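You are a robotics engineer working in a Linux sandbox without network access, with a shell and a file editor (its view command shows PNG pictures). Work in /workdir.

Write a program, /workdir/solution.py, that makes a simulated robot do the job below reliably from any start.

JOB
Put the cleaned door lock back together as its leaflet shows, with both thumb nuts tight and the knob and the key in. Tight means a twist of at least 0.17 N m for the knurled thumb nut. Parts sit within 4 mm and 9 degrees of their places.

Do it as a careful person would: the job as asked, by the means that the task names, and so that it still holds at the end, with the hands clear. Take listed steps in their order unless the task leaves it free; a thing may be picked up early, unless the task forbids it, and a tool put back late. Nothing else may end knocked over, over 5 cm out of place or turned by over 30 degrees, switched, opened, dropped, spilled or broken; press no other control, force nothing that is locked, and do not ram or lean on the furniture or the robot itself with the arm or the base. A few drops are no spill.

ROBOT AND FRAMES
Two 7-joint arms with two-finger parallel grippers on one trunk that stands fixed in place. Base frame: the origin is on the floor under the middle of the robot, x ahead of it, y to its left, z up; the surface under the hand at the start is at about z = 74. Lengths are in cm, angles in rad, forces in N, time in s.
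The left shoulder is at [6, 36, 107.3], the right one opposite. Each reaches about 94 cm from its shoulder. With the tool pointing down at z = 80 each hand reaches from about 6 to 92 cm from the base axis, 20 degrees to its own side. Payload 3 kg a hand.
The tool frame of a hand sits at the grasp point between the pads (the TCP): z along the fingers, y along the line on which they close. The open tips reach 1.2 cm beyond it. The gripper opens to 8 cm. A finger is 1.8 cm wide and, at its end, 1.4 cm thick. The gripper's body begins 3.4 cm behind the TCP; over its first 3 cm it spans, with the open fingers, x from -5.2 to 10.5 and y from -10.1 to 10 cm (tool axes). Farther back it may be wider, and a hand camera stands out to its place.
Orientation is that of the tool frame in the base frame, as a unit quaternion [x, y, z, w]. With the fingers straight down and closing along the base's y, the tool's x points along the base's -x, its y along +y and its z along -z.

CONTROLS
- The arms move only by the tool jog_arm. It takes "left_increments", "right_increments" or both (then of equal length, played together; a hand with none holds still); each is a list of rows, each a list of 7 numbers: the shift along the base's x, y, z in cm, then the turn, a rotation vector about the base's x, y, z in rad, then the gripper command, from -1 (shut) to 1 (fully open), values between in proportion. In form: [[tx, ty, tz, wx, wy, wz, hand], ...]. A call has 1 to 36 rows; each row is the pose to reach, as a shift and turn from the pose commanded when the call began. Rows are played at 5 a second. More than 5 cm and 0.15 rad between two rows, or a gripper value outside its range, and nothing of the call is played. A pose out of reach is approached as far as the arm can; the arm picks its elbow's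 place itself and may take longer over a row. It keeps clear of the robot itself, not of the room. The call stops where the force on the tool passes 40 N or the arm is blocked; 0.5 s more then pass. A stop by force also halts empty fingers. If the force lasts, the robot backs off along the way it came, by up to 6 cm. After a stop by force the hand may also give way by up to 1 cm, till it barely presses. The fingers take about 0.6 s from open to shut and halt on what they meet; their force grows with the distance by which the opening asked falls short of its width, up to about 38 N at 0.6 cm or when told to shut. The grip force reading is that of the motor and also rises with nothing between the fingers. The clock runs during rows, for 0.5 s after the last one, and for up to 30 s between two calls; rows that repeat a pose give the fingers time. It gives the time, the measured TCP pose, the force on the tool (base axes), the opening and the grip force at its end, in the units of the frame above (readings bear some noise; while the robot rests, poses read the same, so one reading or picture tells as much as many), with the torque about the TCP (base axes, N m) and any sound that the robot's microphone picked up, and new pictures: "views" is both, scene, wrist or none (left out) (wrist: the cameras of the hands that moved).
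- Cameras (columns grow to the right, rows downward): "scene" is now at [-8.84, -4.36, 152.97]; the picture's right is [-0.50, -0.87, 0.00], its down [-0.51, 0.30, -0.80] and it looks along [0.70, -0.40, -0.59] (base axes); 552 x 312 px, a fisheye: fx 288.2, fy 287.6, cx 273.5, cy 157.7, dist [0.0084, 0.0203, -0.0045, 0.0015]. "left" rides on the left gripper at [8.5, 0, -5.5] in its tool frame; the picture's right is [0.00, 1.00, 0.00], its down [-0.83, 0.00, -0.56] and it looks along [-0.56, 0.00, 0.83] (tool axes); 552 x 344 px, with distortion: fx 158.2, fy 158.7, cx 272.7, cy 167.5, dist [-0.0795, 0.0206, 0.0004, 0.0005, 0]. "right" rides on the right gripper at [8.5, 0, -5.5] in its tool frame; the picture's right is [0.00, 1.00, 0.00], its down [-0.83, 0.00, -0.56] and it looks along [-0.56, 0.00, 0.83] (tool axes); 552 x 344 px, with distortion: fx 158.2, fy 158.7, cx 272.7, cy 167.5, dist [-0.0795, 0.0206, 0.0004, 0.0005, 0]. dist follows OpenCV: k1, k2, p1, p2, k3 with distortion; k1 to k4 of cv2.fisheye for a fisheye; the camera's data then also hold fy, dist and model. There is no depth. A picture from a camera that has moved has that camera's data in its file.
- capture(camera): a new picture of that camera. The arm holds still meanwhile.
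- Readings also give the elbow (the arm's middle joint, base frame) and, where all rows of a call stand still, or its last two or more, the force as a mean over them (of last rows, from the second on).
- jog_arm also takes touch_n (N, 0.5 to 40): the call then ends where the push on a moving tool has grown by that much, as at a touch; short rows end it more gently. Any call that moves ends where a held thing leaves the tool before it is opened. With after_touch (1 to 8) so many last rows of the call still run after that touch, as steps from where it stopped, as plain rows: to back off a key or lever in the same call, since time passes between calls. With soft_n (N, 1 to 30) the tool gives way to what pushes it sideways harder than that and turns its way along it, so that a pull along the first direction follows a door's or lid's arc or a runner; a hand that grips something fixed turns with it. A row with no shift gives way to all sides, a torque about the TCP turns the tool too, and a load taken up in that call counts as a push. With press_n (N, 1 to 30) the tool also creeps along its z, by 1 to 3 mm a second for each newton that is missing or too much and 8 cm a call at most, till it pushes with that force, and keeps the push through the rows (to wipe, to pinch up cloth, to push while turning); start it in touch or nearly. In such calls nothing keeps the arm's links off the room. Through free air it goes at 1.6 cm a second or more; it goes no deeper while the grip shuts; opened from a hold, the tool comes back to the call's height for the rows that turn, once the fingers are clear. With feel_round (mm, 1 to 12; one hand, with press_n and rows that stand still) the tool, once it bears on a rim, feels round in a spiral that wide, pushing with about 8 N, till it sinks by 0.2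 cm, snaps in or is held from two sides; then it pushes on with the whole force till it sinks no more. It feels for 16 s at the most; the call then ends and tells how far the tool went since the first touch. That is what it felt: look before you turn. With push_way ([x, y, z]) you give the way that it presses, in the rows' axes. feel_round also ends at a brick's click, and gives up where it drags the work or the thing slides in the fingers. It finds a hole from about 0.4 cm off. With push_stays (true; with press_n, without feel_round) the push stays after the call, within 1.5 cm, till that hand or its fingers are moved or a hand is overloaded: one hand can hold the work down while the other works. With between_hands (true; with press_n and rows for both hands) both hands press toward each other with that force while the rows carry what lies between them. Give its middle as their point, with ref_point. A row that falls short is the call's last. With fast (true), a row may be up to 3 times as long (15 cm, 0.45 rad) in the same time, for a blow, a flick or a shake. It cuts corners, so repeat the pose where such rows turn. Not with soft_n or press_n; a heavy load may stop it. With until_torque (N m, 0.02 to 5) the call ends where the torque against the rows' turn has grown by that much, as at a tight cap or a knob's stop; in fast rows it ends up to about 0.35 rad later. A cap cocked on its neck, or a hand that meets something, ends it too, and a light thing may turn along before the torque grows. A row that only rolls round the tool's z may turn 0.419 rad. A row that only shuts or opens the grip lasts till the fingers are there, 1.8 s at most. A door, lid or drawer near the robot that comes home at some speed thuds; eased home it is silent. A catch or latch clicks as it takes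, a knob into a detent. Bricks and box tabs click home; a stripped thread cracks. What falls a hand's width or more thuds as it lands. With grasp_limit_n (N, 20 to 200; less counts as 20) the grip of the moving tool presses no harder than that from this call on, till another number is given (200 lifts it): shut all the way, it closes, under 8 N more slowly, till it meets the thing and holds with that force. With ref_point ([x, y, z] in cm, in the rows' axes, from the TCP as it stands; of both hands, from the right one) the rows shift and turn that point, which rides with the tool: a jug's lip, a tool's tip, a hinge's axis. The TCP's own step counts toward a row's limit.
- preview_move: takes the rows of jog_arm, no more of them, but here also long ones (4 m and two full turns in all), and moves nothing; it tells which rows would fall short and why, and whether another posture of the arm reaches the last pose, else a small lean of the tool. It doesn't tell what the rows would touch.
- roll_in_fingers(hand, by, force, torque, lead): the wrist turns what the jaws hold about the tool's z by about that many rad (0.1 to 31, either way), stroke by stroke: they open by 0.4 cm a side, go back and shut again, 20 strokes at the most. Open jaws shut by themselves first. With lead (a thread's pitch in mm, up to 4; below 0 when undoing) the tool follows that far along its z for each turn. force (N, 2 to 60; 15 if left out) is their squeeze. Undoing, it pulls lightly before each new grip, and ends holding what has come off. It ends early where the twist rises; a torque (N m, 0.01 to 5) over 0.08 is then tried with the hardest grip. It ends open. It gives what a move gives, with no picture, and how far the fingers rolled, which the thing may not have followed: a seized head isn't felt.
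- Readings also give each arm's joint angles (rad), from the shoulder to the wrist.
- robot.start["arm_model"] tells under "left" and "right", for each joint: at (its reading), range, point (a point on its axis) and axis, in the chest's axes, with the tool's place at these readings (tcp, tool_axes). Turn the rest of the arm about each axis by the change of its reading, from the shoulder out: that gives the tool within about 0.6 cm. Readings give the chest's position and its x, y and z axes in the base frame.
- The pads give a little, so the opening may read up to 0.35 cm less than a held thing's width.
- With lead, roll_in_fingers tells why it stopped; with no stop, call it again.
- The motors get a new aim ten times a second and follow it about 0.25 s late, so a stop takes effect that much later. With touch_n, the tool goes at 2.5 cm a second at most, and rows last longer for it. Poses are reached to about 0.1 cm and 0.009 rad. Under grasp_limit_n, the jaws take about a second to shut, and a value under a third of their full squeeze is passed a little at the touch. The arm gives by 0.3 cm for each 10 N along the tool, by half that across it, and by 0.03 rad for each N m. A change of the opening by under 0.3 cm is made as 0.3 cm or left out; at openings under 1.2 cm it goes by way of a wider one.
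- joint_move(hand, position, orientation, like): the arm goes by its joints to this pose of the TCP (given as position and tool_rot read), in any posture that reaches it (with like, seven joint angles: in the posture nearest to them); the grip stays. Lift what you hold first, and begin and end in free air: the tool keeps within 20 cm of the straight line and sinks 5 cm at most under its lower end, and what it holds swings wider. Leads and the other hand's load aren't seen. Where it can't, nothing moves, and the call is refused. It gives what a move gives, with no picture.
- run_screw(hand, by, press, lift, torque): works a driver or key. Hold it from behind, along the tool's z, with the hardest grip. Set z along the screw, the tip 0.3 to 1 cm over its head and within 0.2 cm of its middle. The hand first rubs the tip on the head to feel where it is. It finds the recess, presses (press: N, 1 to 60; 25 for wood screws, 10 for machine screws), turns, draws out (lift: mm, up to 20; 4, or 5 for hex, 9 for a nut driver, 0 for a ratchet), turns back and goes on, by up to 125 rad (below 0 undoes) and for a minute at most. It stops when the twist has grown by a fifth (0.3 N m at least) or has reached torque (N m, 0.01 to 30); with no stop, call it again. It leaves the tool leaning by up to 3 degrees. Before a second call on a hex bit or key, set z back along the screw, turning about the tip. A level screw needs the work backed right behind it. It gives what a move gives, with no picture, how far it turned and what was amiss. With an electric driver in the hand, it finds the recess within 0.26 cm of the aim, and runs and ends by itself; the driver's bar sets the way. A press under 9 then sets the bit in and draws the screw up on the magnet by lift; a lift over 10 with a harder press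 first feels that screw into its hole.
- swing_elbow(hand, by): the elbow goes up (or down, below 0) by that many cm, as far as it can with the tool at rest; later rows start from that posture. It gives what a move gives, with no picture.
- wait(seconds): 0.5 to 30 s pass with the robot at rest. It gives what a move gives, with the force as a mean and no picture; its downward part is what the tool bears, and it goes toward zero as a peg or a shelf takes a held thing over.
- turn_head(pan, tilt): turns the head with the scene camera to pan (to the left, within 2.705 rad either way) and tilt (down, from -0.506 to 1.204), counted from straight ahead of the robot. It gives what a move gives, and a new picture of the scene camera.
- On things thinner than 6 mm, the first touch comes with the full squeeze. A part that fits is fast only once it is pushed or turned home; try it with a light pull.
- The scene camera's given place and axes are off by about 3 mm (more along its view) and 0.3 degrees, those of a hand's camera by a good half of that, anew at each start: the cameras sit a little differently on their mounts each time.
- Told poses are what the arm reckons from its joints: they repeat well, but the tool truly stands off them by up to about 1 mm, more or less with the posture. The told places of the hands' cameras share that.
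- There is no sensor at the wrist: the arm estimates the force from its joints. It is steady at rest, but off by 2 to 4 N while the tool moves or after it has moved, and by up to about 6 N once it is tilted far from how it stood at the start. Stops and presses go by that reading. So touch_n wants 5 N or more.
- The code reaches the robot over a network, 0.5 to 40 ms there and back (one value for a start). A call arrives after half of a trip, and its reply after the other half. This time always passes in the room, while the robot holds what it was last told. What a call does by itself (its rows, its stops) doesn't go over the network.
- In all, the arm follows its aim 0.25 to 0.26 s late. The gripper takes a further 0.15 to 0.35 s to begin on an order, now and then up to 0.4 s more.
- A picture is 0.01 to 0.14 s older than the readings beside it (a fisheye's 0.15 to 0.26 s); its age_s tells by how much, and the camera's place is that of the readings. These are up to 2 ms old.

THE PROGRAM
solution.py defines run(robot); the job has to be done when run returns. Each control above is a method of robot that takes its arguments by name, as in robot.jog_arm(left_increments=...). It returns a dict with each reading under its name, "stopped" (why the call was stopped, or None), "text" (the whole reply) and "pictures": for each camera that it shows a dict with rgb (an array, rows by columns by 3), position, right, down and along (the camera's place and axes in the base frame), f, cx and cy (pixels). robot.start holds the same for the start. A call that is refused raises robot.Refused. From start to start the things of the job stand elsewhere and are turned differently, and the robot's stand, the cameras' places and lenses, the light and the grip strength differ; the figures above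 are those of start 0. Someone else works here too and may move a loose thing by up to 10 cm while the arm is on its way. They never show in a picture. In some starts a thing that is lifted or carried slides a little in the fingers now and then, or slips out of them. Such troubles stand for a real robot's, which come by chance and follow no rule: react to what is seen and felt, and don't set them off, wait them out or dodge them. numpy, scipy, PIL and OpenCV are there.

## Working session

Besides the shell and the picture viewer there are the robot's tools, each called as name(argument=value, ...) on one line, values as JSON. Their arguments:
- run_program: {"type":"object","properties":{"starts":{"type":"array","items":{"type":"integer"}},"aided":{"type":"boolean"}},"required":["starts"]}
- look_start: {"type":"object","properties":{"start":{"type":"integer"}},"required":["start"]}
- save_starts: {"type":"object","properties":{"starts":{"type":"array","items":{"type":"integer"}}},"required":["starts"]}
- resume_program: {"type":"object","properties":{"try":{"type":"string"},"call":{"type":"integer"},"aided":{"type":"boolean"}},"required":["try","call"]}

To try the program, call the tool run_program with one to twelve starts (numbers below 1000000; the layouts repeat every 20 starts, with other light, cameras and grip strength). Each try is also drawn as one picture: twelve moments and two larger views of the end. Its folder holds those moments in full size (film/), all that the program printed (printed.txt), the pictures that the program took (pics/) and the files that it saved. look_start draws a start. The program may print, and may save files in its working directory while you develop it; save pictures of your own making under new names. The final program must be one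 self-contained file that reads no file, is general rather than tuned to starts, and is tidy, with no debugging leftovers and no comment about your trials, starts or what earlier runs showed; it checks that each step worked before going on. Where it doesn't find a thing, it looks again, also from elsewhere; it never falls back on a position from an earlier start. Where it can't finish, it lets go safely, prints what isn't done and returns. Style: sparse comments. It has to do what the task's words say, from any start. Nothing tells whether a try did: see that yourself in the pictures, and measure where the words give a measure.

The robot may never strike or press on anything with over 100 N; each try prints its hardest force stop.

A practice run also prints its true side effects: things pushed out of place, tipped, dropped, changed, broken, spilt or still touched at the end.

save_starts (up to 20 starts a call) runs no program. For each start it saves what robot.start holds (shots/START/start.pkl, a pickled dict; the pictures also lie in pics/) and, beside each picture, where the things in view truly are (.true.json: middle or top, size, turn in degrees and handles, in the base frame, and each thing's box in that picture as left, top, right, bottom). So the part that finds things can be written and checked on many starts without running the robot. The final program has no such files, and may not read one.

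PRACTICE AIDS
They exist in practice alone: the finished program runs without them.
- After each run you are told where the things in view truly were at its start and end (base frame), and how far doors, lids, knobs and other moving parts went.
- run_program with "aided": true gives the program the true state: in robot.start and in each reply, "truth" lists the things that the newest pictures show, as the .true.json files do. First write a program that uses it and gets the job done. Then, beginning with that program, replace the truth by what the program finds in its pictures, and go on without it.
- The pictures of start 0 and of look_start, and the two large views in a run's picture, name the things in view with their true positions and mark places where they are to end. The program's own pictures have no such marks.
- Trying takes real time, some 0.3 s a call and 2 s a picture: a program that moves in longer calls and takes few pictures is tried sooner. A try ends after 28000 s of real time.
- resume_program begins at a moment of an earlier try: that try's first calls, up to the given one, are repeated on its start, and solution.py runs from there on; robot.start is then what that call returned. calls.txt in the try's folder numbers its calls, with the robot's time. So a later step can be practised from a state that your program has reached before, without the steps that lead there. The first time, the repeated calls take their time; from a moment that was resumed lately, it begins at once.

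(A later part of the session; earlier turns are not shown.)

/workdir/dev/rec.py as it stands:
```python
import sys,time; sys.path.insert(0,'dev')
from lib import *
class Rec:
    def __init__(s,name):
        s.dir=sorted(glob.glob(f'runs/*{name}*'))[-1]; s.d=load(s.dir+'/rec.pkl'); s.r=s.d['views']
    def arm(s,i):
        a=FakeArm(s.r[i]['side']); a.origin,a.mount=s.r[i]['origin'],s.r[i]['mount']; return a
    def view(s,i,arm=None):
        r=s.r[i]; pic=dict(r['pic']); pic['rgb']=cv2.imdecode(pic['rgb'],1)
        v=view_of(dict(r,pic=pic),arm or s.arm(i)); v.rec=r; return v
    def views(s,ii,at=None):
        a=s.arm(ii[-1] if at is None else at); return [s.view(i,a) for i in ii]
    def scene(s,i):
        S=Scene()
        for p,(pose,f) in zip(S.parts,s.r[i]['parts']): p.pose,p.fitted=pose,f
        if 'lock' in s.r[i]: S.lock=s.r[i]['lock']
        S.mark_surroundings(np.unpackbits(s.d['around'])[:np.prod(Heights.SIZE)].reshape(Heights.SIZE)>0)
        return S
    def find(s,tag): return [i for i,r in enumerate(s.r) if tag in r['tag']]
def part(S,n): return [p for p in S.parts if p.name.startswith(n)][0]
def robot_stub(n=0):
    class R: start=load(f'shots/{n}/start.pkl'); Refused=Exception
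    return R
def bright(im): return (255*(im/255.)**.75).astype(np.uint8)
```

```bash
cd /workdir; tail -4 tmp/mon.txt; sort -k2 -n tmp/mon.txt | tail -1; for r in runs/015_start*; do tail -1 $r/log.txt; done; cat dev/lg.sh; W=170 bash dev/lg.sh 015_start48
```

```text
02:19:41 839 347/5 293/4 
02:21:41 585 294/4 
02:23:41 341 
02:25:41 328 
01:53:40 2020 378/6 362/8 346/7 317/8 309/6 259/5 
[652 1402s] END real 2787 cpu 149 {'jog_arm': 1477, 'joint_move': 7, 'capture': 117, 'roll_in_fingers': 947}
[975 1599s] END real 2641 cpu 197 {'jog_arm': 2180, 'joint_move': 22, 'capture': 151}
[733 1453s] END real 2442 cpu 204 {'jog_arm': 1496, 'joint_move': 14, 'capture': 125, 'roll_in_fingers': 523}
[1266 2050s] END real 3920 cpu 173 {'jog_arm': 2596, 'joint_move': 5, 'capture': 153, 'roll_in_fingers': 925}
[760 1362s] END real 2483 cpu 214 {'jog_arm': 1586, 'joint_move': 38, 'capture': 123, 'roll_in_fingers': 433}
[1001 1885s] END real 3686 cpu 186 {'jog_arm': 2342, 'joint_move': 10, 'capture': 164, 'roll_in_fingers': 905}
#!/bin/bash
# usage: lg.sh run [from-regex] [to-regex] [exclude-regex]
f=$(ls -d /workdir/runs/*$1* | tail -1)/log.txt
sed -n "/${2:-.}/,/${3:-END}/p" $f | grep -v -E "${4:-^$}" | sed -E 's/jog_arm stopped in row ([0-9]+) \(right hand\): TOUCH/T\1/; s/ [0-9]+s\]/]/; s/ +/ /g; s/true-est/te/; s/-0\.0 /0 /g; s/the right arm was stopped on its way/WAY/' | cut -c1-${W:-200}
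[25] ! T12
[25] calibrate right origin [47.99 -6.6 74.88] yaw -90.1 tilt 0.0 mount [-.17 .10 .03](0 0 0) (8s)
[44] survey dea:1.07@-25,-15 bra:1.29@15,-6 cop:1.23@15,-12 lat:1.12@-21,-5 fol:0.95@25,-14 spr:0.84@-4,-10 cov:1.20@-18,6 fir:1.08@3,-19 sec:0.99@-2,10 key:0.93@23,3 kno
[50] inspect v16 dead bolt 1.02 [-24.85 -15.06 -0. ] yaw 143.3 tilt 0.0 te [-0.03 0.03 0.05] yaw 143 tilt 0 
[50] next_move right dead bolt cost 0.0 open 4.4 lean 0 -> lock 
[56] grip dead bolt v19 0.72 w 2.57/2.56 F 27.9 hold [.02 0 -.02] 
[58] check_hold v20 0.60/0.66 [-.03 .01 0](0 0 0) 
[63] check_hold v21 0.40/0.62 [-.08 .02 0](0 1 0) 
[63] check_case 1:0.70 [.06 .03 0](0 0 0) 
[65] check_hold v22 0.45/0.61 [-.07 .02 0](0 0 0) 
[65] check_case 1:0.68 [.01 -.01 0](0 0 0) 
[68] step down 0.15 F [-1.50 .30 3.60] 
[68] insert dead bolt short 0.04 camera yaw 180 
[79] verify v23 dea ok 0.68/0.72[.22 .02 0](0 0 0) te [-0.13 0.01 0.05] yaw 0 tilt 0 lock 0.58 [0 .05 0](0 0 0) case te [-.10 -.05] 0
 others 
[86] inspect v26 brass lever 1.27 [15.01 -5.95 1. ] yaw 0.0 tilt 0.0 te [-0.07 -0.01 0.04] yaw 0 tilt 0 
[86] GONE second nut te [-0.13 0.04 -0.03] yaw 161 tilt 0
[104] survey bra:1.27@15,-6 cop:1.23@15,-12 lat:1.11@-21,-5 fol:0.95@25,-14 spr:0.85@-4,-10 cov:1.22@-18,6 fir:1.04@3,-19 sec:1.04@-2,10 key:0.87@23,3 kno:0.80@2,17 (30s)
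[104] next_move right brass lever cost 0.0 open 4.4 lean 0 -> lock 
[110] grip brass lever v38 0.78 w 2.50/2.56 F 27.9 hold [.02 0 -.01] 
[112] check_hold v39 0.78/0.78 [.01 0 0](0 0 0) 
[116] check_hold v40 0.61/0.75 [.02 .02 0](0 0 0) 
[116] check_case 1:0.59 [.02 .07 0](0 0 0) 
[118] check_hold v41 0.60/0.72 [.01 .02 0](0 0 0) 
[118] check_case 1:0.47 [.01 .02 0](0 0 0) 
[123] step down 0.14 F [-1.70 .40 2.60] 
[123] insert brass lever short 0.02 camera yaw 180 
[132] verify v42 bra ok 0.63/0.65[-.01 .03 0](0 0 0) te [-0.06 0. 0.05] yaw 0 tilt 0 lock 0.58 [-.02 .08 0](0 0 0) case te [-.08 -.07] 0
 others dea ok 0.56/0.57[.14 .02 0](0 0 0) 
[142] inspect v45 copper lever 1.27 [ 15.03 -11.98 1. ] yaw 0 tilt 0.0 te [-0.08 0.01 0.04] yaw 0 tilt 0 
[142] next_move right copper lever cost 0.0 open 4.4 lean 0 -> lock 
[148] grip copper lever v48 0.79 w 2.50/2.56 F 27.7 hold [-.04 0 -.02] 
[150] check_hold v49 0.68/0.75 [-.06 .03 0](0 0 0) 
[153] check_hold v50 0.60/0.76 [-.05 .01 0](0 0 0) 
[153] check_case 1:0.64 [.04 -.01 0](0 0 0) 
[155] check_hold v51 0.57/0.70 [-.03 .01 0](0 0 0) 
[155] check_case 1:0.55 [-.01 .04 0](0 0 0) 
[160] step touch 0.31 F [.30 -.90 .80] 
[160] insert copper lever short 0.19 camera yaw 180 
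[169] verify v52 cop ok 0.68/0.68[0 -.02 0](0 0 -1) te [-0.06 0.04 0.08] yaw 0 tilt 0 lock 0.59 [-.02 .08 0](0 0 0) case te [-.07 .03] 0
 others dea ok 0.56/0.58[.13 .02 0](0 0 0) bra ok 0.51/0.57[.04 .01 0](0 0 -1) 
[175] inspect v55 latch 1.08 [-20.64 -4.93 0. ] yaw -19.7 tilt 0.0 te [-0.14 -0.01 0.05] yaw -20 tilt 0 
[175] next_move right latch cost 0.0 open 2.6 lean 0 -> lock 
[183] grip latch v58 0.66 w 0.77/0.8 F 28.1 hold [-.05 0 -.09] 
[185] check_hold v59 0.38/0.45 [.04 .03 0](0 0 0) 
[191] check_hold v60 0.44/0.61 [.05 0 0](0 0 0) 
[191] check_case 1:0.52 [.03 -.04 0](0 0 0) 
[193] check_hold v61 0.34/0.60 [.01 .01 0](0 0 0) 
[193] check_case 1:0.49 [.03 -.02 0](0 0 0) 
[199] step down 0.13 F [-.80 .30 2.00] 
[199] insert latch short 0.01 camera yaw 180 
[210] verify v62 lat ok 0.67/0.68[.04 .02 0](0 0 0) te [-0.08 -0. 0.04] yaw 0 tilt 0 lock 0.57 [-.02 .08 0](0 0 0) case te [-.08 .03] 0
 others dea ok 0.62/0.63[.13 .02 0](0 0 0) bra ok 0.54/0.56[.03 .02 0](0 0 -2) cop ok 0.66/0.69[-.01 -.02 0](0 0 -1) 
[224] inspect v65 follower 1.03 [ 25.3 -13.65 -0. ] yaw 159.4 tilt 0.0 te [-0.07 0. 0.03] yaw 160 tilt 0 
[224] next_move right follower cost 0.8 open 3.4 lean 24 -> [ 6. -11. 0.03] yaw -90.0 tilt 0.0 
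[227] ! jog_arm right hand out of reach, approached as far as the arm can: row 10 (row 10: the arm would meet the robot's body; short by 0.3 cm and 0.07 rad)
[228] ! jog_arm right hand out of reach, approached as far as the arm can: row 1 (row 1: the arm would meet the robot's body; short by 0.3 cm and 0.07 rad)
[229] ! jog_arm right hand out of reach, approached as far as the arm can: row 1 (row 1: the arm would meet the robot's body; short by 0.3 cm and 0.07 rad)
[230] ! jog_arm right hand out of reach, approached as far as the arm can: row 1 (row 1: the arm would meet the robot's body; short by 0.5 cm and 0.122 rad)
[231] ! jog_arm right hand out of reach, approached as far as the arm can: row 1 (row 1: the arm would meet the robot's body; short by 0.5 cm and 0.122 rad)
[236] grip follower v68 0.64 w 1.62/1.64 F 27.8 hold [.08 0 .03] 
[238] check_hold v69 0.48/0.48 [.01 .01 0](0 0 0) 
[244] step down -0.03 F [-.50 .70 .90] 
[256] swing_to q3 0.7->-0.8 
[258] inspect v70 follower 1.07 [ 6.2 -11.04 -0. ] yaw -91.0 tilt 0.0 te [-0.08 -0.04 0.03] yaw -91 tilt 0 
[258] next_move right follower cost 0.0 open 3.4 lean 0 -> lock 
[260] swing_to q3 -0.8->0 
[266] grip follower v73 0.71 w 1.59/1.64 F 28.6 hold [-.03 0 .02] 
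[268] check_hold v74 0.56/0.61 [.01 .02 0](0 0 0) 
[274] check_hold v75 0.48/0.49 [0 -.02 0](0 0 0) 
[274] check_case 1:0.51 [0 .01 0](0 0 0) 
[276] check_hold v76 0.36/0.41 [.05 -.02 0](0 0 0) 
[276] check_case 1:0.46 [.01 -.02 0](0 0 0) 
[281] step down 0.10 F [1.00 3.00 -.10] 
[281] insert follower short -0.02 camera yaw 255 
[290] verify v77 fol ok 0.55/0.55[.04 0 0](0 0 1) te [-0.05 0.04 0.03] yaw 0 tilt 0 lock 0.49 [0 -.01 0](0 0 0) case te [-.10 .02] 0
 others dea ok 0.50/0.55[.17 .05 0](0 0 0) bra ok 0.57/0.61[-.04 .06 0](0 0 0) cop ok 0.55/0.64[-.02 0 0](0 0 0) lat ok 0.55/0.58[.02 .03 0](0 0 0) 
[296] inspect v80 spring 0.80 [-3.53 -9.89 -0. ] yaw 48.5 tilt 0.0 te [-0.15 -0.01 0.02] yaw -132 tilt 0 
[296] next_move right spring cost 0.0 open 3.0 lean 0 -> lock 
[300] grip TROUBLE the spring isn't where it was
[302] recover 
[309] inspect v84 spring 0.08 [-4.99 -7.65 1.32] yaw -162.8 tilt 28.3 te [-3.42 1.03 -1.23] yaw -132 tilt 49 
[327] survey spr:0.68@-9,-7 cov:1.26@-18,6 fir:1.07@-2,10 sec:1.04@3,-19 key:0.89@23,3 kno:0.80@2,17 (22s)
[333] inspect v96 spring 0.77 [-8.6 -6.72 -0.05] yaw 46.8 tilt 1.8 te [-0.08 -0.01 0.07] yaw -132 tilt 49 
[333] next_move right spring cost 0.1 open 3.0 lean 2 -> lock 
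[340] grip spring v99 0.51 w 1.08/1.16 F 28.1 hold [-.11 0 .01] 
[342] check_hold v100 0.40/0.48 [-.02 0 0](0 0 0) 
[345] check_hold v101 0.46/0.53 [0 0 0](0 0 0) 
[345] check_case 1:0.55 [-.05 -.02 0](0 0 0) 
[347] check_hold v102 0.49/0.62 [-.01 0 0](0 0 0) 
[347] check_case 1:0.57 [-.02 -.01 0](0 0 0) 
[352] step touch 1.55 F [-.90 .60 1.60] 
[354] check_hold TROUBLE the spring has slid in the fingers
[354] insert TROUBLE the spring has slid in the fingers
[360] step down -0.02 F [0 .90 -.20] 
[364] recover 
[369] swing_to q3 -0.5->0.6 
[373] inspect v104 spring 0.75 [ 6.61 -10.81 -0. ] yaw 28.5 tilt 0.0 te [-0.09 0.03 0.02] yaw 29 tilt 45 
[373] next_move right spring cost 0.0 open 3.0 lean 0 -> lock 
[380] grip spring v107 0.31 w 1.08/1.16 F 28.5 hold [-.03 0 -.02] 
[382] check_hold v108 0.43/0.55 [-.01 0 0](0 0 0) 
[386] check_hold v109 0.52/0.67 [.01 .01 0](0 0 0) 
[386] check_case 1:0.56 [.02 .01 0](0 0 0) 
[388] check_hold v110 0.42/0.49 [-.02 0 0](0 0 0) 
[388] check_case 1:0.51 [-.01 -.03 0](0 0 0) 
[390] step touch 0.38 F [.10 1.10 -1.30] 
[390] insert spring short 0.26 camera yaw 359 
[399] verify v111 spr ok 0.51/0.54[-.02 .02 0](0 0 0) te [-0.13 0.01 0.02] yaw -1 tilt 68 lock 0.53 [.05 .09 0](0 0 0) case te [-.04 .02] 0
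 others dea BAD 0.51/0.51[.25 .03 0](0 0 0) bra ok 0.56/0.58[-.05 .03 0](0 0 1) cop ok 0.57/0.68[-.01 -.01 0](0 0 -1) lat ok 0.63/0.67[.05 .04 0](0 0 -1) fol ok 0.61/0.62
[405] inspect v114 cover 1.24 [-18.02 6.45 1. ] yaw 0.0 tilt 0.0 te [-0.09 0.02 0.02] yaw 0 tilt 0 
[405] next_move right cover cost 0.0 open 4.6 lean 0 -> lock 
[414] grip cover v117 0.67 w 2.70/2.78 F 28.0 hold [-.01 0 .01] 
[416] check_hold v118 0.40/0.40 [.06 0 0](0 0 0) 
[419] check_hold v119 0.39/0.37 [-.04 .02 0](0 -1 -1) 
[419] check_case 1:0.46 [.01 0 0](0 0 0) 
[421] check_hold v120 0.38/0.39 [-.04 .03 0](0 -1 -1) 
[421] check_case 1:0.44 [-.01 0 0](0 0 0) 
[426] step touch 0.87 F [.20 .70 -1.30] 
[428] check_hold v121 0.40/0.37 [-.01 .01 0](0 0 -1) 
[428] check_case 1:0.42 [.03 .01 0](0 0 0) 
[431] step touch 0.37 F [-.40 -.20 -2.60] 
[431] insert cover short 0.20 camera yaw 136 
[442] verify v122 cov ok 0.39/0.51[0 -.01 .19](-2 0 1) te [-0.09 -0.01 -0.05] yaw 1 tilt 2 lock 0.58 [.09 .13 0](0 0 0) case te [-.09 -.02] 0
 others dea ok 0.68/0.65[.14 0 0](0 0 0) bra BAD 0.45/0.81[.14 .05 -.11](19 1 3) cop BAD 0.38/0.72[.02 -.14 .01](23 1 3) lat ok 0.67/0.69[.04 .03 0](0 0 0) fol BAD 0.91/0
[448] inspect v125 first nut 1.04 [-1.97 9.98 -0. ] yaw 77.7 tilt 0.0 te [-0.05 0.02 -0.03] yaw 161 tilt 0 
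[448] next_move right first nut cost 0.0 open 4.2 lean 0 -> lock 
[455] grip first nut v128 0.58 w 2.31/2.38 F 28.1 hold [-.01 0 0] 
[457] check_hold v129 0.28/0.48 [-.04 0 0](0 0 0) 
[460] check_hold v130 0.33/0.47 [-.05 0 0](0 0 0) 
[460] check_case 1:0.64 [.01 -.01 0](0 0 0) 
[462] check_hold v131 0.38/0.50 [-.06 0 0](0 0 0) 
[462] check_case 1:0.60 [.01 -.01 0](0 0 0) 
[465] step down 0.20 F [-.80 -.90 5.20] 
[465] insert first nut short 0.57 camera yaw 270 
[466] ! roll_in_fingers fingers rolled: 17.453 strokes: 7
[467] ! roll_in_fingers fingers rolled: 7.697 strokes: 5 stopped: the twist at the wrist rose to the torque asked for
[481] prove True [-.20 -.10 -.01 -.01 -.01 -.06 .15] [-.03 -.21 -.06 .04 .07 .12] 
[481] tighten True z -0.27 
[490] verify v132 fir ok 0.49/0.64[.02 -.02 0](0 0 3) te [-0.15 0.03 0.21] yaw 65 tilt 0 lock 0.61 [.33 .16 0](0 0 0) case te [-.13 .05] 0
 others 
[496] inspect v135 second nut 1.04 [ 3.29 -18.65 -0. ] yaw -124.3 tilt 0.0 te [-0.05 -0.04 -0.03] yaw -41 tilt 0 
[496] next_move right second nut cost 0.0 open 4.2 lean 0 -> lock 
[498] swing_to q3 -0.7->0.9 
[505] grip second nut v138 0.65 w 2.30/2.38 F 28.0 hold [.05 0 .01] 
[507] check_hold v139 0.25/0.37 [-.04 0 0](0 0 0) 
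[511] check_hold v140 0.40/0.69 [-.10 0 0](0 0 0) 
[511] check_case 1:0.66 [-.03 .07 0](0 0 0) 
[513] check_hold v141 0.25/0.56 [-.08 0 0](0 0 0) 
[513] check_case 1:0.60 [.01 .01 0](0 0 0) 
[515] step touch 0.26 F [-.80 -1.40 -.50] 
[515] insert second nut short 0.63 camera yaw 179 
[516] ! roll_in_fingers fingers rolled: 16.057 strokes: 6
[517] ! roll_in_fingers fingers rolled: 2.356 strokes: 3 stopped: the twist at the wrist rose to the torque asked for
[540] prove True [-.04 -.07 .12 .06 -.05 -.14 -.10 -.09 .03 .13 .05 0 -.01 .08 .14 .24] [.08 .08 .15 .12 .12 .07] 
[540] tighten True z -0.30 
[549] verify v142 sec ok 0.26/0.61[.01 .03 .25](4 -1 5) te [-0.08 -0. 0.06] yaw 56 tilt 0 lock 0.50 [.38 .20 0](0 0 0) case te [-.08 0] 0
 others 
[559] inspect v145 key 0.91 [22.6 3.28 0. ] yaw 0.9 tilt 0.0 te [-0.1 0.07 0.02] yaw 0 tilt 0 
[559] next_move right key cost 0.0 open 2.2 lean 0 -> lock 
[565] grip key v148 0.54 w 0.49/0.44 F 28.3 hold [.04 0 -.02] 
[567] check_hold v149 0.54/0.57 [-.01 .01 0](-1 0 0) 
[571] check_hold v150 0.43/0.42 [-.02 -.01 0](0 0 1) 
[571] check_case 1:0.56 [.03 .05 0](0 0 0) 
[573] check_hold v151 0.38/0.42 [-.02 -.01 0](0 0 1) 
[573] check_case 1:0.56 [0 -.01 0](0 0 0) 
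[579] step down 0.12 F [-1.10 .40 3.70] 
[579] insert key short 0.00 camera yaw 180 
[589] verify v152 key ok 0.46/0.50[-.05 .02 0](0 0 0) te [-0.02 -0.06 0.02] yaw 0 tilt 0 lock 0.55 [.39 .25 0](0 0 0) case te [-.08 -.04] 0
 others 
[599] inspect v155 knob 0.88 [ 3.27 13.73 -0.44] yaw 34.1 tilt 72.5 te [-0.03 -0.05 0.08] yaw 2 tilt 72 
[599] next_move right knob cost 8.3 open 6.2 lean 8 -> [-12.05 -1.11 0.66] yaw 122.5 tilt 72.5 
[607] grip knob v158 0.55 w 4.24/4.4 F 27.4 hold [.04 0 0] 
[609] check_hold v159 0.47/0.53 [-.02 -.02 0](1 1 -1) 
[613] step down -0.01 F [-.30 .50 -1.30] 
[622] inspect v160 knob 0.87 [-11.67 -1.23 0.43] yaw -51.1 tilt 71.8 te [-0.07 0.05 0.08] yaw 89 tilt 72 
[622] next_move right knob cost 3.4 open 6.2 lean 48 -> lock 
[628] grip knob v163 0.50 w 4.22/4.4 F 27.9 hold [-.07 0 -.02] 
[630] check_hold v164 0.43/0.39 [.02 .01 0](1 1 2) 
[634] check_hold v165 0.33/0.39 [-.01 0 0](0 2 0) 
[634] check_case 1:0.53 [.03 -.01 0](0 0 0) 
[636] check_hold v166 0.36/0.39 [0 0 0](0 2 2) 
[636] check_case 1:0.50 [0 -.03 0](0 0 0) 
[642] step touch 0.93 F [-1.40 .90 -1.20] 
[644] check_hold v167 0.35/0.40 [0 0 0](0 2 1) 
[644] check_case 1:0.53 [.01 .02 0](0 0 0) 
[650] step down 0.16 F [-.70 .90 1.70] 
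[650] insert knob short 0.04 camera yaw 40 
[662] verify v168 kno BAD 0.37/0.51[-.07 .13 .13](-2 2 -20) te [-0.09 -0.03 -0.1 ] yaw 90 tilt 2 lock 0.57 [.46 .22 0](0 0 0) case te [-.16 -.01] 0
 others key ok 0.67/0.68[-.03 .04 0](0 0 0) 
[674] inspect v171 knob 0.60 [2.54 2.54 0.96] yaw -5.6 tilt 3.0 te [-0.1 0.01 -0.07] yaw 90 tilt 2 
[686] inspect v171 knob 0.55 [2.54 2.58 0.96] yaw -5.7 tilt 2.6 te [-0.1 -0. -0.07] yaw 90 tilt 2 
[686] inspect v171 knob ASTRAY 0.82 [2.5 2.34 0.92] yaw -166.4 tilt 5.2 te [-0.07 0.09 -0.02] yaw 90 tilt 2 (8s)
[686] next_move right knob cost 0.2 open 6.2 lean 5 -> lock 
[694] grip knob v177 0.49 w 4.17/4.4 F 27.5 hold [0 0 .07] 
[696] check_hold v178 0.45/0.44 [.03 0 0](1 1 -1) 
[701] check_hold v179 0.33/0.35 [-.04 -.01 0](2 1 -1) 
[701] check_case 1:0.54 [-.06 0 0](0 0 0) 
[703] check_hold v180 0.41/0.37 [-.06 -.01 0](2 1 -1) 
[703] check_case 1:0.62 [-.01 0 0](0 0 0) 
[709] step touch 1.12 F [-.10 .10 .60] 
[711] check_hold v181 0.51/0.53 [-.05 -.01 0](1 1 0) 
[711] check_case 1:0.55 [.01 -.02 0](0 0 0) 
[717] step down 0.18 F [-2.80 -1.10 4.20] 
[717] insert knob short 0.06 camera yaw 188 
[731] verify v182 kno ok 0.41/0.58[-.11 -.03 .06](-4 2 -1) te [-0.06 -0.02 -0.02] yaw -96 tilt 2 lock 0.59 [.45 .17 0](0 0 0) case te [-.15 -.06] 0
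 others key ok 0.57/0.61[-.10 .03 0](0 0 0) 
[733] END real 2442 cpu 204 {'jog_arm': 1496, 'joint_move': 14, 'capture': 125, 'roll_in_fingers': 523}
```

```bash
cd /workdir; for s in 51 41 53 57; do echo == $s; W=175 bash dev/lg.sh 015_start$s "next_move right cover" "inspect.* key" "check_|others|inspect|next_move|swing_to|grip |survey|GONE"; done
```

```text
== 51
[329] step down 0.23 F [-2.70 .10 1.90] 
[329] insert cover short 0.04 camera yaw 138 
[342] verify v91 cov ok 0.53/0.54[.01 .01 0](0 0 0) te [-0.11 -0.03 0.07] yaw 2 tilt 0 lock 0.52 [.19 .29 0](0 0 1) case te [-.11 -.02] 1
[364] ! jog_arm stops so far: 1, the hardest at 40 N stopped in row 4 (right hand): the force on the tool passed its limit at 40 N (the readings are from after the stop)
[364] step touch 0.40 F [.10 -.50 -1.90] 
[364] insert first nut short 0.77 camera yaw 316 
[365] ! roll_in_fingers stops so far: 1, the hardest at 40 N fingers rolled: 18.326 strokes: 7
[366] ! roll_in_fingers stops so far: 1, the hardest at 40 N fingers rolled: 15.708 strokes: 6
[367] ! roll_in_fingers stops so far: 1, the hardest at 40 N fingers rolled: 3.037 strokes: 4 stopped: the twist at the wrist rose to the torque asked for
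[392] prove True [.12 .19 .29 .34 .12 .20 .10 .20 .15 .15 .32 .33 .27 .30 .30 .34 .41 .43] [.34 .33 .35 .50 .38 .34] 
[392] tighten True z -0.42 
[401] verify v101 fir ok 0.64/0.66[-.04 0 0](0 0 -2) te [-0.14 -0.09 0.04] yaw -115 tilt 0 lock 0.54 [.47 .33 0](0 0 1) case te [-.18 -.06] 1
[423] step down 0.02 F [-1.50 .50 0] 
[450] step touch 0.21 F [-.40 .90 .60] 
[450] insert second nut short 0.58 camera yaw 181 
[451] ! roll_in_fingers stops so far: 1, the hardest at 40 N fingers rolled: 16.057 strokes: 6
[452] ! roll_in_fingers stops so far: 1, the hardest at 40 N fingers rolled: 15.708 strokes: 6
[453] ! roll_in_fingers stops so far: 1, the hardest at 40 N fingers rolled: 2.356 strokes: 3 stopped: the twist at the wrist rose to the torque asked for
[484] prove True [.12 .23 .38 .26 .15 .19 .14 .28 .19 .27 .25 .42 .28 .35 .44 .33 .36 .37 .40 .41 .40 .42 .37 .51] [.46 .39 .42 .53 .47 .51] 
[484] tighten True z -0.36 
[493] verify v116 sec ok 0.59/0.63[-.01 -.01 0](0 0 -4) te [-0.11 -0.02 0.04] yaw -25 tilt 0 lock 0.57 [.68 .33 0](0 0 1) case te [-.10 -.06] 1
== 41
[351] step touch 0.34 F [.70 -1.10 -.50] 
[351] insert cover short 0.19 camera yaw 137 
[362] verify v97 cov ok 0.38/0.49[-.03 -.01 .17](0 2 1) te [ 0.06 0.15 -0.01] yaw 1 tilt 1 lock 0.56 [-.05 0 0](0 0 0) case te [.03 .14] 0
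[373] recover 
[423] step down -0.01 F [.40 -1.00 -.10] 
[454] step down 0.19 F [-.80 -2.70 6.40] 
[454] insert first nut short 0.56 camera yaw 180 
[455] ! roll_in_fingers fingers rolled: 15.882 strokes: 6
[456] ! roll_in_fingers fingers rolled: 15.708 strokes: 6
[457] ! roll_in_fingers fingers rolled: 2.356 strokes: 3 stopped: the twist at the wrist rose to the torque asked for
[485] prove False [-.11 -.11 0 -.04 -.01 -.09 -.04 -.01 -.11 -.17 -.01 -.06 -.01 .07 .05 .03 .09 .03 -.04 .02 .04 0 -.06 -.18 -.11 .05 .01] [] 
[486] ! roll_in_fingers fingers rolled: 0.925 strokes: 3 stopped: the twist at the wrist rose to the torque asked for
[500] prove True [-.22 -.25 -.18 -.10 -.05 -.05 .02] [.05 .08 -.04 .09 .01 .13] 
[500] tighten True z -0.35 
[509] verify v128 fir ok 0.49/0.56[-.04 .02 0](0 0 1) te [0.09 0.14 0.03] yaw 152 tilt 0 lock 0.57 [.04 -.14 0](0 0 0) case te [.04 .17] 0
[533] step touch 0.23 F [.20 -2.20 -.60] 
[533] insert second nut short 0.60 camera yaw 211 
[534] ! roll_in_fingers fingers rolled: 16.581 strokes: 6
[535] ! roll_in_fingers fingers rolled: 15.708 strokes: 6
[536] ! roll_in_fingers fingers rolled: 1.937 strokes: 3 stopped: the twist at the wrist rose to the torque asked for
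[556] prove True [-.14 -.26 -.14 -.11 -.15 -.27 -.06 -.04 -.17 -.10 -.04 -.07 .04] [.04 .07 .07 .12 .08 .09] 
[556] tighten True z -0.43 
[565] verify v138 sec ok 0.44/0.48[0 -.04 0](0 0 6) te [0.05 0.2 0.03] yaw 15 tilt 0 lock 0.46 [.25 -.08 0](0 0 0) case te [.04 .11] 0
== 53
[498] step touch 0.77 F [1.30 -3.80 .50] 
[505] step touch 0.46 F [-1.70 -.90 -2.00] 
[512] step touch 1.06 F [-.70 -.40 .10] 
[517] step touch 0.92 F [-.80 -1.50 -1.00] 
[524] step touch 0.84 F [-.90 -.20 -.30] 
[531] step touch 0.70 F [.90 -2.90 -.40] 
[538] step touch 0.82 F [-1.20 -.10 -1.30] 
[539] insert TROUBLE the cover doesn't go in
[544] step down -0.00 F [-2.00 -.60 -2.40] 
[548] recover 
[571] step touch 1.05 F [-.20 .20 -3.60] 
[578] step touch 1.01 F [-.30 -.10 -1.60] 
[585] step touch 1.03 F [-1.40 -1.00 -2.50] 
[592] step touch 0.90 F [-1.30 -1.60 -1.70] 
[599] step touch 0.90 F [-.90 .20 -.70] 
[606] step touch 1.12 F [-3.10 -.70 -1.10] 
[613] step touch 1.12 F [-1.50 -.50 .30] 
[614] insert TROUBLE the cover doesn't go in
[619] step down -0.02 F [-.10 .60 -.50] 
[623] recover 
[647] step touch 0.99 F [-.70 -1.10 -2.40] 
[654] step touch 0.35 F [-1.60 -2.60 -.10] 
[654] insert cover short 0.18 camera yaw 317 
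[663] verify v151 cov ok 0.34/0.46[-.02 -.02 .17](-3 0 0) te [ 0. 0.04 -0.06] yaw 2 tilt 2 lock 0.53 [.35 -.05 0](0 0 2) case te [-.02 -.08] 2
[686] step touch 0.20 F [-1.00 -3.00 -.30] 
[686] insert first nut short 0.57 camera yaw 256 
[687] ! roll_in_fingers stops so far: 4 fingers rolled: 17.279 strokes: 7
[688] ! roll_in_fingers stops so far: 4 fingers rolled: 15.708 strokes: 6
[689] ! roll_in_fingers stops so far: 4 fingers rolled: 1.868 strokes: 3 stopped: the twist at the wrist rose to the torque asked for
[713] prove True [.08 .12 .06 -.07 .01 0 .10 .16 .22 .20 .11 .27 .29 .27 .23 .30 .36] [.28 .27 .18 .38 .30 .20] 
[713] tighten True z -0.24 
[722] verify v161 fir ok 0.52/0.58[-.02 -.02 0](0 0 -7) te [ 0.06 0.05 -0.02] yaw 156 tilt 0 lock 0.50 [.60 -.01 0](0 0 1) case te [.03 -.01] 1
[730] ! jog_arm right hand out of reach, approached as far as the arm can: row 17 (row 17: the arm would meet the robot's body; short by 0.5 cm and 0.07 rad) stops so far: 4
[731] ! jog_arm right hand out of reach, approached as far as the arm can: row 1 (row 1: the arm would meet the robot's body; short by 0.5 cm and 0.087 rad) stops so far: 4
[732] ! jog_arm right hand out of reach, approached as far as the arm can: row 1 (row 1: the arm would meet the robot's body; short by 0.5 cm and 0.07 rad) stops so far: 4
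[733] ! jog_arm right hand out of reach, approached as far as the arm can: row 1 (row 1: the arm would meet the robot's body; short by 0.7 cm and 0.105 rad) stops so far: 4
[734] ! jog_arm right hand out of reach, approached as far as the arm can: row 1 (row 1: the arm would meet the robot's body; short by 0.7 cm and 0.105 rad) stops so far: 4
[735] ! jog_arm right hand out of reach, approached as far as the arm can: row 1 (row 1: the arm would meet the robot's body; short by 0.7 cm and 0.105 rad) stops so far: 4
[736] ! jog_arm right hand out of reach, approached as far as the arm can: row 1 (row 1: the arm would meet the robot's body; short by 0.5 cm and 0.035 rad) stops so far: 4
[737] ! jog_arm right hand out of reach, approached as far as the arm can: row 1 (row 1: the arm would meet the robot's body; short by 1.0 cm and 0.052 rad) stops so far: 4
[738] ! jog_arm right hand out of reach, approached as far as the arm can: row 1 (row 1: the arm would meet the robot's body; short by 1.5 cm and 0.087 rad) stops so far: 4
[739] ! jog_arm right hand out of reach, approached as far as the arm can: row 1 (row 1: the arm would meet the robot's body; short by 1.9 cm and 0.105 rad) stops so far: 4
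[740] ! jog_arm right hand out of reach, approached as far as the arm can: row 1 (row 1: the arm would meet the robot's body; short by 2.4 cm and 0.14 rad) stops so far: 4
[741] ! jog_arm right hand out of reach, approached as far as the arm can: row 1 (row 1: the arm would meet the robot's body; short by 1.5 cm and 0.087 rad) stops so far: 4
[742] ! jog_arm right hand out of reach, approached as far as the arm can: row 1 (row 1: the arm would meet the robot's body; short by 1.7 cm and 0.087 rad) stops so far: 4
[743] ! jog_arm right hand out of reach, approached as far as the arm can: row 1 (row 1: the arm would meet the robot's body; short by 1.9 cm and 0.105 rad) stops so far: 4
[744] ! jog_arm right hand out of reach, approached as far as the arm can: row 1 (row 1: the arm would meet the robot's body; short by 2.2 cm and 0.122 rad) stops so far: 4
[745] ! jog_arm right hand out of reach, approached as far as the arm can: row 1 (row 1: the arm would meet the robot's body; short by 2.4 cm and 0.14 rad) stops so far: 4
[746] ! jog_arm right hand out of reach, approached as far as the arm can: row 1 (row 1: the arm would meet the robot's body; short by 1.8 cm and 0.105 rad) stops so far: 4
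[747] ! jog_arm right hand out of reach, approached as far as the arm can: row 1 (row 1: the arm would meet the robot's body; short by 1.8 cm and 0.105 rad) stops so far: 4
[749] ! jog_arm right hand out of reach, approached as far as the arm can: row 1 (row 1: the arm would meet the robot's body; short by 1.3 cm and 0.07 rad) stops so far: 4
[750] ! jog_arm right hand out of reach, approached as far as the arm can: row 1 (row 1: the arm would meet the robot's body; short by 1.3 cm and 0.07 rad) stops so far: 4
[751] ! jog_arm right hand out of reach, approached as far as the arm can: row 1 (row 1: the arm would meet the robot's body; short by 2.0 cm and 0.105 rad) stops so far: 4
[752] ! jog_arm right hand out of reach, approached as far as the arm can: row 1 (row 1: the arm would meet the robot's body; short by 1.8 cm and 0.105 rad) stops so far: 4
[753] ! jog_arm right hand out of reach, approached as far as the arm can: row 1 (row 1: the arm would meet the robot's body; short by 1.8 cm and 0.105 rad) stops so far: 4
[754] ! jog_arm right hand out of reach, approached as far as the arm can: row 1 (row 1: the arm would meet the robot's body; short by 0.2 cm and 0.122 rad) stops so far: 4
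[755] ! jog_arm right hand out of reach, approached as far as the arm can: row 1 (row 1: the arm would meet the robot's body; short by 0.2 cm and 0.122 rad) stops so far: 4
[756] ! jog_arm right hand out of reach, approached as far as the arm can: row 1 (row 1: the arm would meet the robot's body; short by 0.2 cm and 0.122 rad) stops so far: 4
[757] ! jog_arm right hand out of reach, approached as far as the arm can: row 1 (row 1: the arm would meet the robot's body; short by 0.2 cm and 0.122 rad) stops so far: 4
[758] ! jog_arm right hand out of reach, approached as far as the arm can: row 1 (row 1: the arm would meet the robot's body; short by 0.2 cm and 0.122 rad) stops so far: 4
[759] ! jog_arm right hand out of reach, approached as far as the arm can: row 1 (row 1: the arm would meet the robot's body; short by 0.2 cm and 0.122 rad) stops so far: 4
[760] Traceback (most recent call last):
 File "solution.py", line 1881, in run
 try: _run(_Robot(robot))
 ~~~~^^^^^^^^^^^^^^^
 File "solution.py", line 1771, in run
 fitter.install(scene.loose[0])
 ~~~~~~~~~~~~~~^^^^^^^^^^^^^^^^
 File "solution.py", line 1748, in install
 self.advance(part)
 ~~~~~~~~~~~~^^^^^^
 File "solution.py", line 1740, in advance
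 self.carry_out(move)
 ~~~~~~~~~~~~~~^^^^^^
 File "solution.py", line 1678, in carry_out
 self.grip(move)
 ~~~~~~~~~^^^^^^
 File "solution.py", line 1811, in g
 try: r=f(s,*a,**k)
 ~^^^^^^^^^^
 File "solution.py", line 1515, in grip
 arm.follow(way, touch_n=7)
 ~~~~~~~~~~^^^^^^^^^^^^^^^^
 File "solution.py", line 726, in follow
 reply = self.read(self.robot.jog_arm(**{f"{self.side}_increments": rows}, **options))
 ~~~~~~~~~~~~~~~~~~^^^^^^^^^^^^^^^^^^^^^^^^^^^^^^^^^^^^^^^^^^^^^^^^
 File "solution.py", line 1797, in call
 _ST['n']+=1; t0=time.time(); o=f(**kw); _ST['real'][k]=_ST['real'].get(k,0)+time.time()-t0; _ST['t']=o.get('time_s',_ST['t'])
 ~^^^^^^
 ~~~~~~~~~~~~^^
Refused: row 1 steps farther than a row can; nothing moved

[760] END real 2483 cpu 214 {'jog_arm': 1586, 'joint_move': 38, 'capture': 123, 'roll_in_fingers': 433}
== 57
[372] step down 0.21 F [3.60 -.40 3.00] 
[372] insert cover short 0.01 camera yaw 139 
[383] verify v110 cov ok 0.29/0.33[.02 -.02 0](0 0 0) te [ 0.13 -0.02 0.03] yaw 2 tilt 0 lock 0.43 [.01 .05 0](0 0 2) case te [.05 -.03] 2
[407] step touch 0.23 F [.70 1.20 .20] 
[407] insert first nut short 0.60 camera yaw 182 
[408] ! roll_in_fingers fingers rolled: 15.882 strokes: 6
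[409] ! roll_in_fingers fingers rolled: 15.708 strokes: 6
[410] ! roll_in_fingers fingers rolled: 2.356 strokes: 3 stopped: the twist at the wrist rose to the torque asked for
[439] prove True [.05 .05 .19 .18 .18 .07 .08 .16 -.09 .03 .02 .11 .11 .10 .17 .07 .20 .24 .11 .19 .23 .27] [.26 .39 .32 .31 .39 .22] 
[439] tighten True z -0.47 
[448] verify v120 fir ok 0.47/0.55[-.03 .01 0](0 0 -5) te [ 0.08 -0.05 -0. ] yaw -175 tilt 0 lock 0.49 [.32 -.02 0](0 0 1) case te [.04 .03] 1
[480] step down -0.01 F [1.30 .50 1.70] 
[504] insert TROUBLE the second nut has slid in the fingers
[508] step down -0.02 F [1.40 1.30 2.00] 
[512] recover 
[540] step touch 0.20 F [1.30 .50 -.40] 
[540] insert second nut short 0.57 camera yaw 182 
[541] ! roll_in_fingers fingers rolled: 16.057 strokes: 6
[542] ! roll_in_fingers fingers rolled: 15.708 strokes: 6
[543] ! roll_in_fingers fingers rolled: 2.478 strokes: 3 stopped: the twist at the wrist rose to the torque asked for
[564] prove True [-.05 -.06 0 .05 .09 .05 -.01 -.03 .04 .15 .13 .15 .10 .17] [.18 .17 .17 .05 .08 .25] 
[564] tighten True z -0.46 
[573] verify v144 sec ok 0.39/0.47[.06 .03 .01](5 0 -7) te [ 0.01 -0.09 -0.01] yaw -97 tilt 0 lock 0.44 [.52 0 0](0 0 2) case te [.14 .01] 2
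```

```bash
cd /workdir; W=165 bash dev/lg.sh 015_start45 "calibrate right" "END" "check_case|others|check_hold v|swing_to" | cut -c1-165 | awk -F'[][]' '$2<60 || ($2>250 && $2<520)' | grep -v -E "dead bolt v|lever"
```

```text
[25] calibrate right origin [48.05 -6.55 74.91] yaw -89.9 tilt 0.0 mount [-.22 .02 -.07](0 0 0) (8s)
[44] survey dea:1.05@-11,-15 bra:1.25@15,-6 cop:1.10@15,-12 lat:1.02@-25,-8 fol:0.72@28,-13 spr:0.65@-3,-8 cov:1.20@-18,6 fir:1.07@25,8 sec:0.99@21,10 key:0.82@23,3 
[50] inspect v16 dead bolt 0.94 [-10.58 -15.34 0. ] yaw -139.3 tilt 0.0 te [-0.02 0. 0.02] yaw -139 tilt 0 
[50] next_move right dead bolt cost 0.0 open 4.4 lean 0 -> lock 
[53] grip TROUBLE the dead bolt isn't where it was
[55] recover 
[257] step touch 1.65 F [.40 1.80 -2.20] 
[265] step touch 0.33 F [-1.90 .90 -.10] 
[265] insert latch short 0.21 camera yaw 181 
[276] verify v75 lat ok 0.59/0.60[.08 -.02 0](0 0 1) te [-0.09 -0.03 0.01] yaw 1 tilt 0 lock 0.52 [.02 .21 0](0 0 0) case te [-.07 -.06] 0
[291] inspect v78 follower 0.83 [ 27.36 -13.25 -0.04] yaw 112.8 tilt 90.9 te [ 0.01 -0.01 -0.05] yaw -71 tilt 90 
[291] next_move left follower cost 14.8 open 3.2 lean 22 -> [ 6.17 -13.23 1.14] yaw -8.4 tilt 90.9 
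[310] calibrate left origin [48.08 -6.49 74.91] yaw -90.0 tilt 0.0 mount [-.01 .02 -.03](0 0 0) 
[316] grip follower v87 0.57 w 2.72/2.7 F 0.1 hold [-.02 0 .01] 
[323] step down -0.03 F [0 .70 .10] 
[334] inspect v89 follower 0.93 [ 6.57 -14.85 0.8 ] yaw -14.1 tilt 87.4 te [-0.06 -0.1 0.05] yaw -8 tilt 90 
[334] next_move right follower cost 3.8 open 3.4 lean 5 -> [ 6.04 -14.32 0.33] yaw -58.1 tilt 24.0 
[342] grip follower v92 0.50 w 1.58/1.64 F 33.0 hold [-.08 0 .20] 
[349] step touch 0.21 F [-1.20 .20 -.10] 
[359] inspect v94 follower 0.94 [ 6.02 -14.2 -0. ] yaw -61.6 tilt 0.0 te [ 0. -0.06 0. ] yaw -63 tilt 180 
[359] next_move right follower cost 0.0 open 3.4 lean 0 -> lock 
[368] grip follower v97 0.66 w 1.58/1.64 F 33.3 hold [.03 0 -.02] 
[377] step down 0.10 F [-.10 1.20 2.40] 
[377] insert follower short -0.02 camera yaw 270 
[386] verify v101 fol ok 0.47/0.49[.03 -.03 0](0 0 2) te [ 0.02 -0.01 -0. ] yaw -1 tilt 180 lock 0.43 [0 .19 0](0 0 0) case te [-.05 -.04] 0
[392] inspect v104 spring 0.68 [-2.67 -7.83 -0. ] yaw -84.1 tilt 0.0 te [-0.1 -0.02 -0.01] yaw -85 tilt 0 
[392] next_move right knob cost 0.0 open 6.2 lean 0 -> [14.8 3.2 0.3] yaw 0.0 tilt 0.0 
[400] inspect v107 knob 0.81 [ 8.72 10.71 0. ] yaw -87.5 tilt 0.0 te [-0.06 -0.08 -0.05] yaw -87 tilt 0 
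[400] next_move right knob cost 0.0 open 6.2 lean 0 -> [14.8 3.2 0.3] yaw 0.0 tilt 0.0 
[407] grip knob v110 0.47 w 4.16/4.4 F 33.0 hold [.01 0 .04] 
[421] step down 0.17 F [0 3.80 3.60] 
[421] insert knob short 0.05 camera yaw 315 
[423] next_move right spring cost 0.0 open 3.0 lean 0 -> lock 
[431] grip spring v114 0.69 w 1.06/1.16 F 32.9 hold [0 0 -.01] 
[445] step touch 1.25 F [-.80 -.40 2.60] 
[452] step touch 1.22 F [1.50 1.10 1.20] 
[457] step touch 1.30 F [1.80 1.40 -.50] 
[462] step touch 1.28 F [.30 .80 -.50] 
[466] step touch 1.27 F [.10 .80 .90] 
[473] step touch 1.20 F [-2.00 2.40 1.50] 
[479] step touch 1.35 F [-.30 1.30 .50] 
[480] insert TROUBLE the spring doesn't go in
[487] step touch 0.32 F [-.80 .60 .40] 
[491] recover 
[505] inspect v124 spring 0.68 [ 6.63 -11.05 -0. ] yaw 1.1 tilt 0.0 te [-0.01 -0.01 -0.01] yaw 0 tilt 0 
[505] next_move right spring cost 0.0 open 3.0 lean 0 -> lock 
[512] grip spring v127 0.42 w 1.06/1.16 F 33.5 hold [.04 0 -.01] 
[514] check_hold TROUBLE the spring has slid in the fingers
[514] lift TROUBLE the spring has slid in the fingers
```

```bash
cd /workdir; cat src/b_shapes.py; cat dev/ov.py; cat dev/crop.py; W=165 bash dev/lg.sh 015_start45 "grip spring v114" "v129" "others|swing_to" | head -32 | cut -c1-120
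```

```text
# The lock's frame lies under the middle of the case, with the bolts' heads toward -x and the latch at +y.
# The board's frame is the same while the case stands where it was found.
FLOOR, SEAT, LEDGE, RIM, STUD_TOP = 0.3, 0.4, 2.0, 2.3, 3.0
STUDS = ((-5.0, 0.7), (5.4, -2.4))
PIN, HUB, KEYHOLE = (0.7, -1.6), (2.2, 2.4), (-1.4, -3.8)
TABLE, HOME = -0.9, np.eye(4)
KNOB_HOLDER, KEY_HOLDER = (14.8, 3.2), (22.6, 3.2)
BRASS_REST, COPPER_REST, COVER_REST = (15, -6), (15, -12), (-18, 6.5)

CASE = Shape(
    Prism(0, FLOOR, box(-7.5, 7.5, -5, 5)),
    Prism(FLOOR, RIM, np.array([(-7.5, -3.0), (-7.5, -5), (7.5, -5), (7.5, 5), (-7.5, 5), (-7.5, 3.4), (-7.15, 3.4),
                                (-7.15, 4.65), (7.15, 4.65), (7.15, -4.65), (-7.15, -4.65), (-7.15, -3.0)])),
    Prism(FLOOR, RIM, box(-7.5, -7.15, -0.2, 1.4)),
    *[Prism(FLOOR, LEDGE, box(6.58, 7.15, 4.05, 4.65) * signs) for signs in itertools.product((1, -1), (1, -1))],
    *[Prism(FLOOR, LEDGE, disc(*stud, 0.47)) for stud in STUDS],
    *[Prism(LEDGE, STUD_TOP - 0.1, disc(*stud, 0.29)) for stud in STUDS],
    Prism(FLOOR, 1.75, disc(*PIN, 0.27)),
    Prism(FLOOR, 0.43, disc(*HUB, 1.1), disc(*HUB, 0.9)),
    Prism(FLOOR, 0.4, disc(*KEYHOLE, 0.6), disc(*KEYHOLE, 0.42)),
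    *[Prism(FLOOR, 0.7, box(-4.6, -4.1, 2.4 + 0.48 * s, 2.4 + 0.82 * s)) for s in (1, -1)],
    *[Prism(FLOOR, 0.55, box(4.9, 6.6, 2.4 + 0.63 * s, 2.4 + 0.92 * s)) for s in (1, -1)],
    spacing=0.12, cell=0.05)
DEAD_BOLT = Shape(
    Prism(0, 1.55, box(-5.5, -2.2, -1.28, 1.28)),
    Prism(0, 0.3, box(-2.2, 5.47, -1.1, 1.1), box(2.88, 4.72, -0.36, 0.36)),
    Prism(0.3, 1.23, disc(0.67, 0, 0.25)), spacing=0.1)
LEVER = Shape(Prism(
    0, 0.35, mirrored((-2.9, 1.0), (-2.82, 1.19), (-2.62, 1.28), (0.45, 1.28), (2.28, 0.83), (2.62, 0.62), (2.86, 0.2)),
    disc(1.98, 0, 0.33), mirrored((-2.1, 0.57), (-1.32, 0.57), (-1.32, 0.28), (-0.82, 0.28), (-0.82, 0.57), (-0.05, 0.57))))
LATCH = Shape(
    Prism(0, 1.55, np.array([(-6.4, -0.88), (-6.4, -0.35), (-5.33, 0.88), (-3.67, 0.88), (-3.67, -0.88)])),
    Prism(0, 1.07, box(-3.67, 1.77, -0.4, 0.4)),
    Prism(0, 0.82, box(1.77, 6.38, -2.02, 2.02), box(2.2, 5.83, -1.59, 1.59)), spacing=0.1)
FOLLOWER = Shape(
    Prism(0, 1.58, disc(0, 0, 0.82), box(-0.4, 0.4, -0.4, 0.4)),
    *[Prism(0.38, 1.0, box(-0.25, 0.25, 0.7 * s, 1.35 * s)) for s in (1, -1)], spacing=0.06)
SPRING = Shape(Prism(-1.5, 1.5, disc(0, 0.6, 0.58), axis=0), spacing=0.06)
COVER = Shape(
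    Prism(0, 0.28, box(-7.04, 7.04, -4.53, 4.53), *[disc(*stud, 0.33) for stud in STUDS], disc(*HUB, 0.57),
          disc(*KEYHOLE, 0.38), box(-2.68, -1.7, KEYHOLE[1] - 0.22, KEYHOLE[1] + 0.22)),
    Prism(0.28, 1.4, disc(*HUB, 1.39), disc(*HUB, 0.57)), spacing=0.12, cell=0.05)
NUT = Shape(Prism(0, 0.43, disc(0, 0, 0.72), disc(0, 0, 0.28)), Prism(0.43, 1.3, disc(0, 0, 1.19), disc(0, 0, 0.28)),
            spacing=0.06)
KEY = Shape(
    Prism(0, 4.6, disc(0, 0, 0.28)),
    Prism(-0.22, 0.22, disc(0, 5.6, 1.2), disc(0, 5.6, 0.72), axis=1),
    Prism(-0.12, 0.12, box(-1.2, -0.2, 0.3, 1.2), axis=1), spacing=0.06)
KNOB = Shape(
    Prism(0, 2.55, box(-0.35, 0.35, -0.35, 0.35)), Prism(2.55, 2.95, disc(0, 0, 1.03)),
    Prism(2.95, 3.8, disc(0, 0, 0.8)), Ball((0, 0, 5.0), (2.17, 2.17, 1.47)), spacing=0.06, painted=(2.5, np.inf))
SPINDLE = Shape(KNOB.solids[0], spacing=0.04)
HOLDERS = Shape(
    Prism(0, 3.0, box(-2.2, 2.2, -2.2, 2.2) + KNOB_HOLDER, disc(*KNOB_HOLDER, 0.6)),
    Prism(0, 2.0, box(-2.35, 2.35, -1.6, 1.6) + KEY_HOLDER),
    *[Prism(0, 0.95, box(x - 0.4, x + 0.4, -3.5, 3.5) + COVER_REST) for x in (-4, 4)],
    *[Prism(0, 0.95, box(x - 0.38, x + 0.38, -0.9, 0.9) + rest) for x in (-1.35, 1.3) for rest in (BRASS_REST, COPPER_REST)],
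    spacing=0.12, cell=0.08)
BOARD = Shape(Prism(TABLE, 0, box(-26.5, 26.5, -19.5, 13.5)), spacing=0.16, cell=0.15)
from rec import *
# usage: ov.py run k half_w half_h per idx... : case and placed parts drawn over views, scene as of next record
R=Rec(sys.argv[1]); k=float(sys.argv[2]); w,h,per=map(int,sys.argv[3:6]); ii=list(map(int,sys.argv[6:])); S=R.scene(min(ii[-1]+1,len(R.r)-1)); ims=[]
for i,v in zip(ii,R.views(ii)):
    print(i,v.eye,end='; ')
    ims.append(overlay(v,[(CASE,S.lock)]+[(p.shape,p.pose) for p in S.parts if p.fitted][-3:],(w,h),k))
save('tmp/a.png',sheet(ims,per))
from rec import *
# usage: crop.py run k half_w half_h per idx[@x,y,z]... ; default centre = tool point
R=Rec(sys.argv[1]); k=float(sys.argv[2]); w,h,per=map(int,sys.argv[3:6]); ims=[]
for a in sys.argv[6:]:
    i,*at=a.split('@'); v=R.view(int(i)); p=np.array(eval(at[0]),float) if at else apply(v.tool,[0,0,1.2])
    m=np.clip(v.project(p),[w,h],[551-w,343-h]); im=bright(up(cv2.getRectSubPix(v.rgb,(2*w,2*h),tuple(map(float,m))),k)).copy(); cv2.putText(im,i,(3,14),0,.5,(255,0,0),1); ims.append(im)
save('tmp/a.png',sheet(ims,per))
[431] grip spring v114 0.69 w 1.06/1.16 F 32.9 hold [0 0 -.01] 
[433] check_hold v115 0.26/0.61 [-.03 0 0](0 0 0) 
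[438] check_hold v116 0.44/0.57 [.16 .01 .07](0 14 0) SLID 
[438] check_case 1:0.51 [.05 .03 0](0 0 0) 
[440] check_hold v117 0.54/0.59 [-.02 .01 0](0 0 0) 
[440] check_case 1:0.33 [.05 0 0](0 0 0) 
[445] step touch 1.25 F [-.80 -.40 2.60] 
[447] check_hold v118 0.44/0.54 [.03 .01 0](0 0 0) 
[447] check_case 1:0.39 [.05 -.01 0](0 0 0) 
[452] step touch 1.22 F [1.50 1.10 1.20] 
[454] check_hold v119 0.60/0.62 [.01 0 0](0 0 0) 
[454] check_case 1:0.34 [.04 -.03 0](0 0 0) 
[457] step touch 1.30 F [1.80 1.40 -.50] 
[459] check_hold v120 0.58/0.60 [0 .01 0](0 0 0) 
[459] check_case 1:0.35 [.02 .02 0](0 0 0) 
[462] step touch 1.28 F [.30 .80 -.50] 
[464] check_hold v121 0.43/0.61 [.02 .01 0](0 0 0) 
[464] check_case 1:0.46 [-.01 -.02 0](0 0 0) 
[466] step touch 1.27 F [.10 .80 .90] 
[468] check_hold v122 0.56/0.66 [.04 0 0](0 0 0) 
[468] check_case 1:0.43 [.02 0 0](0 0 0) 
[473] step touch 1.20 F [-2.00 2.40 1.50] 
[475] check_hold v123 0.44/0.54 [.04 .01 0](0 0 0) 
[475] check_case 1:0.35 [0 .01 0](0 0 0) 
[479] step touch 1.35 F [-.30 1.30 .50] 
[480] insert TROUBLE the spring doesn't go in
[487] step touch 0.32 F [-.80 .60 .40] 
[491] recover 
[505] inspect v124 spring 0.68 [ 6.63 -11.05 -0. ] yaw 1.1 tilt 0.0 te [-0.01 -0.01 -0.01] yaw 0 tilt 0 
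[505] next_move right spring cost 0.0 open 3.0 lean 0 -> lock 
[512] grip spring v127 0.42 w 1.06/1.16 F 33.5 hold [.04 0 -.01] 
[514] check_hold TROUBLE the spring has slid in the fingers
```

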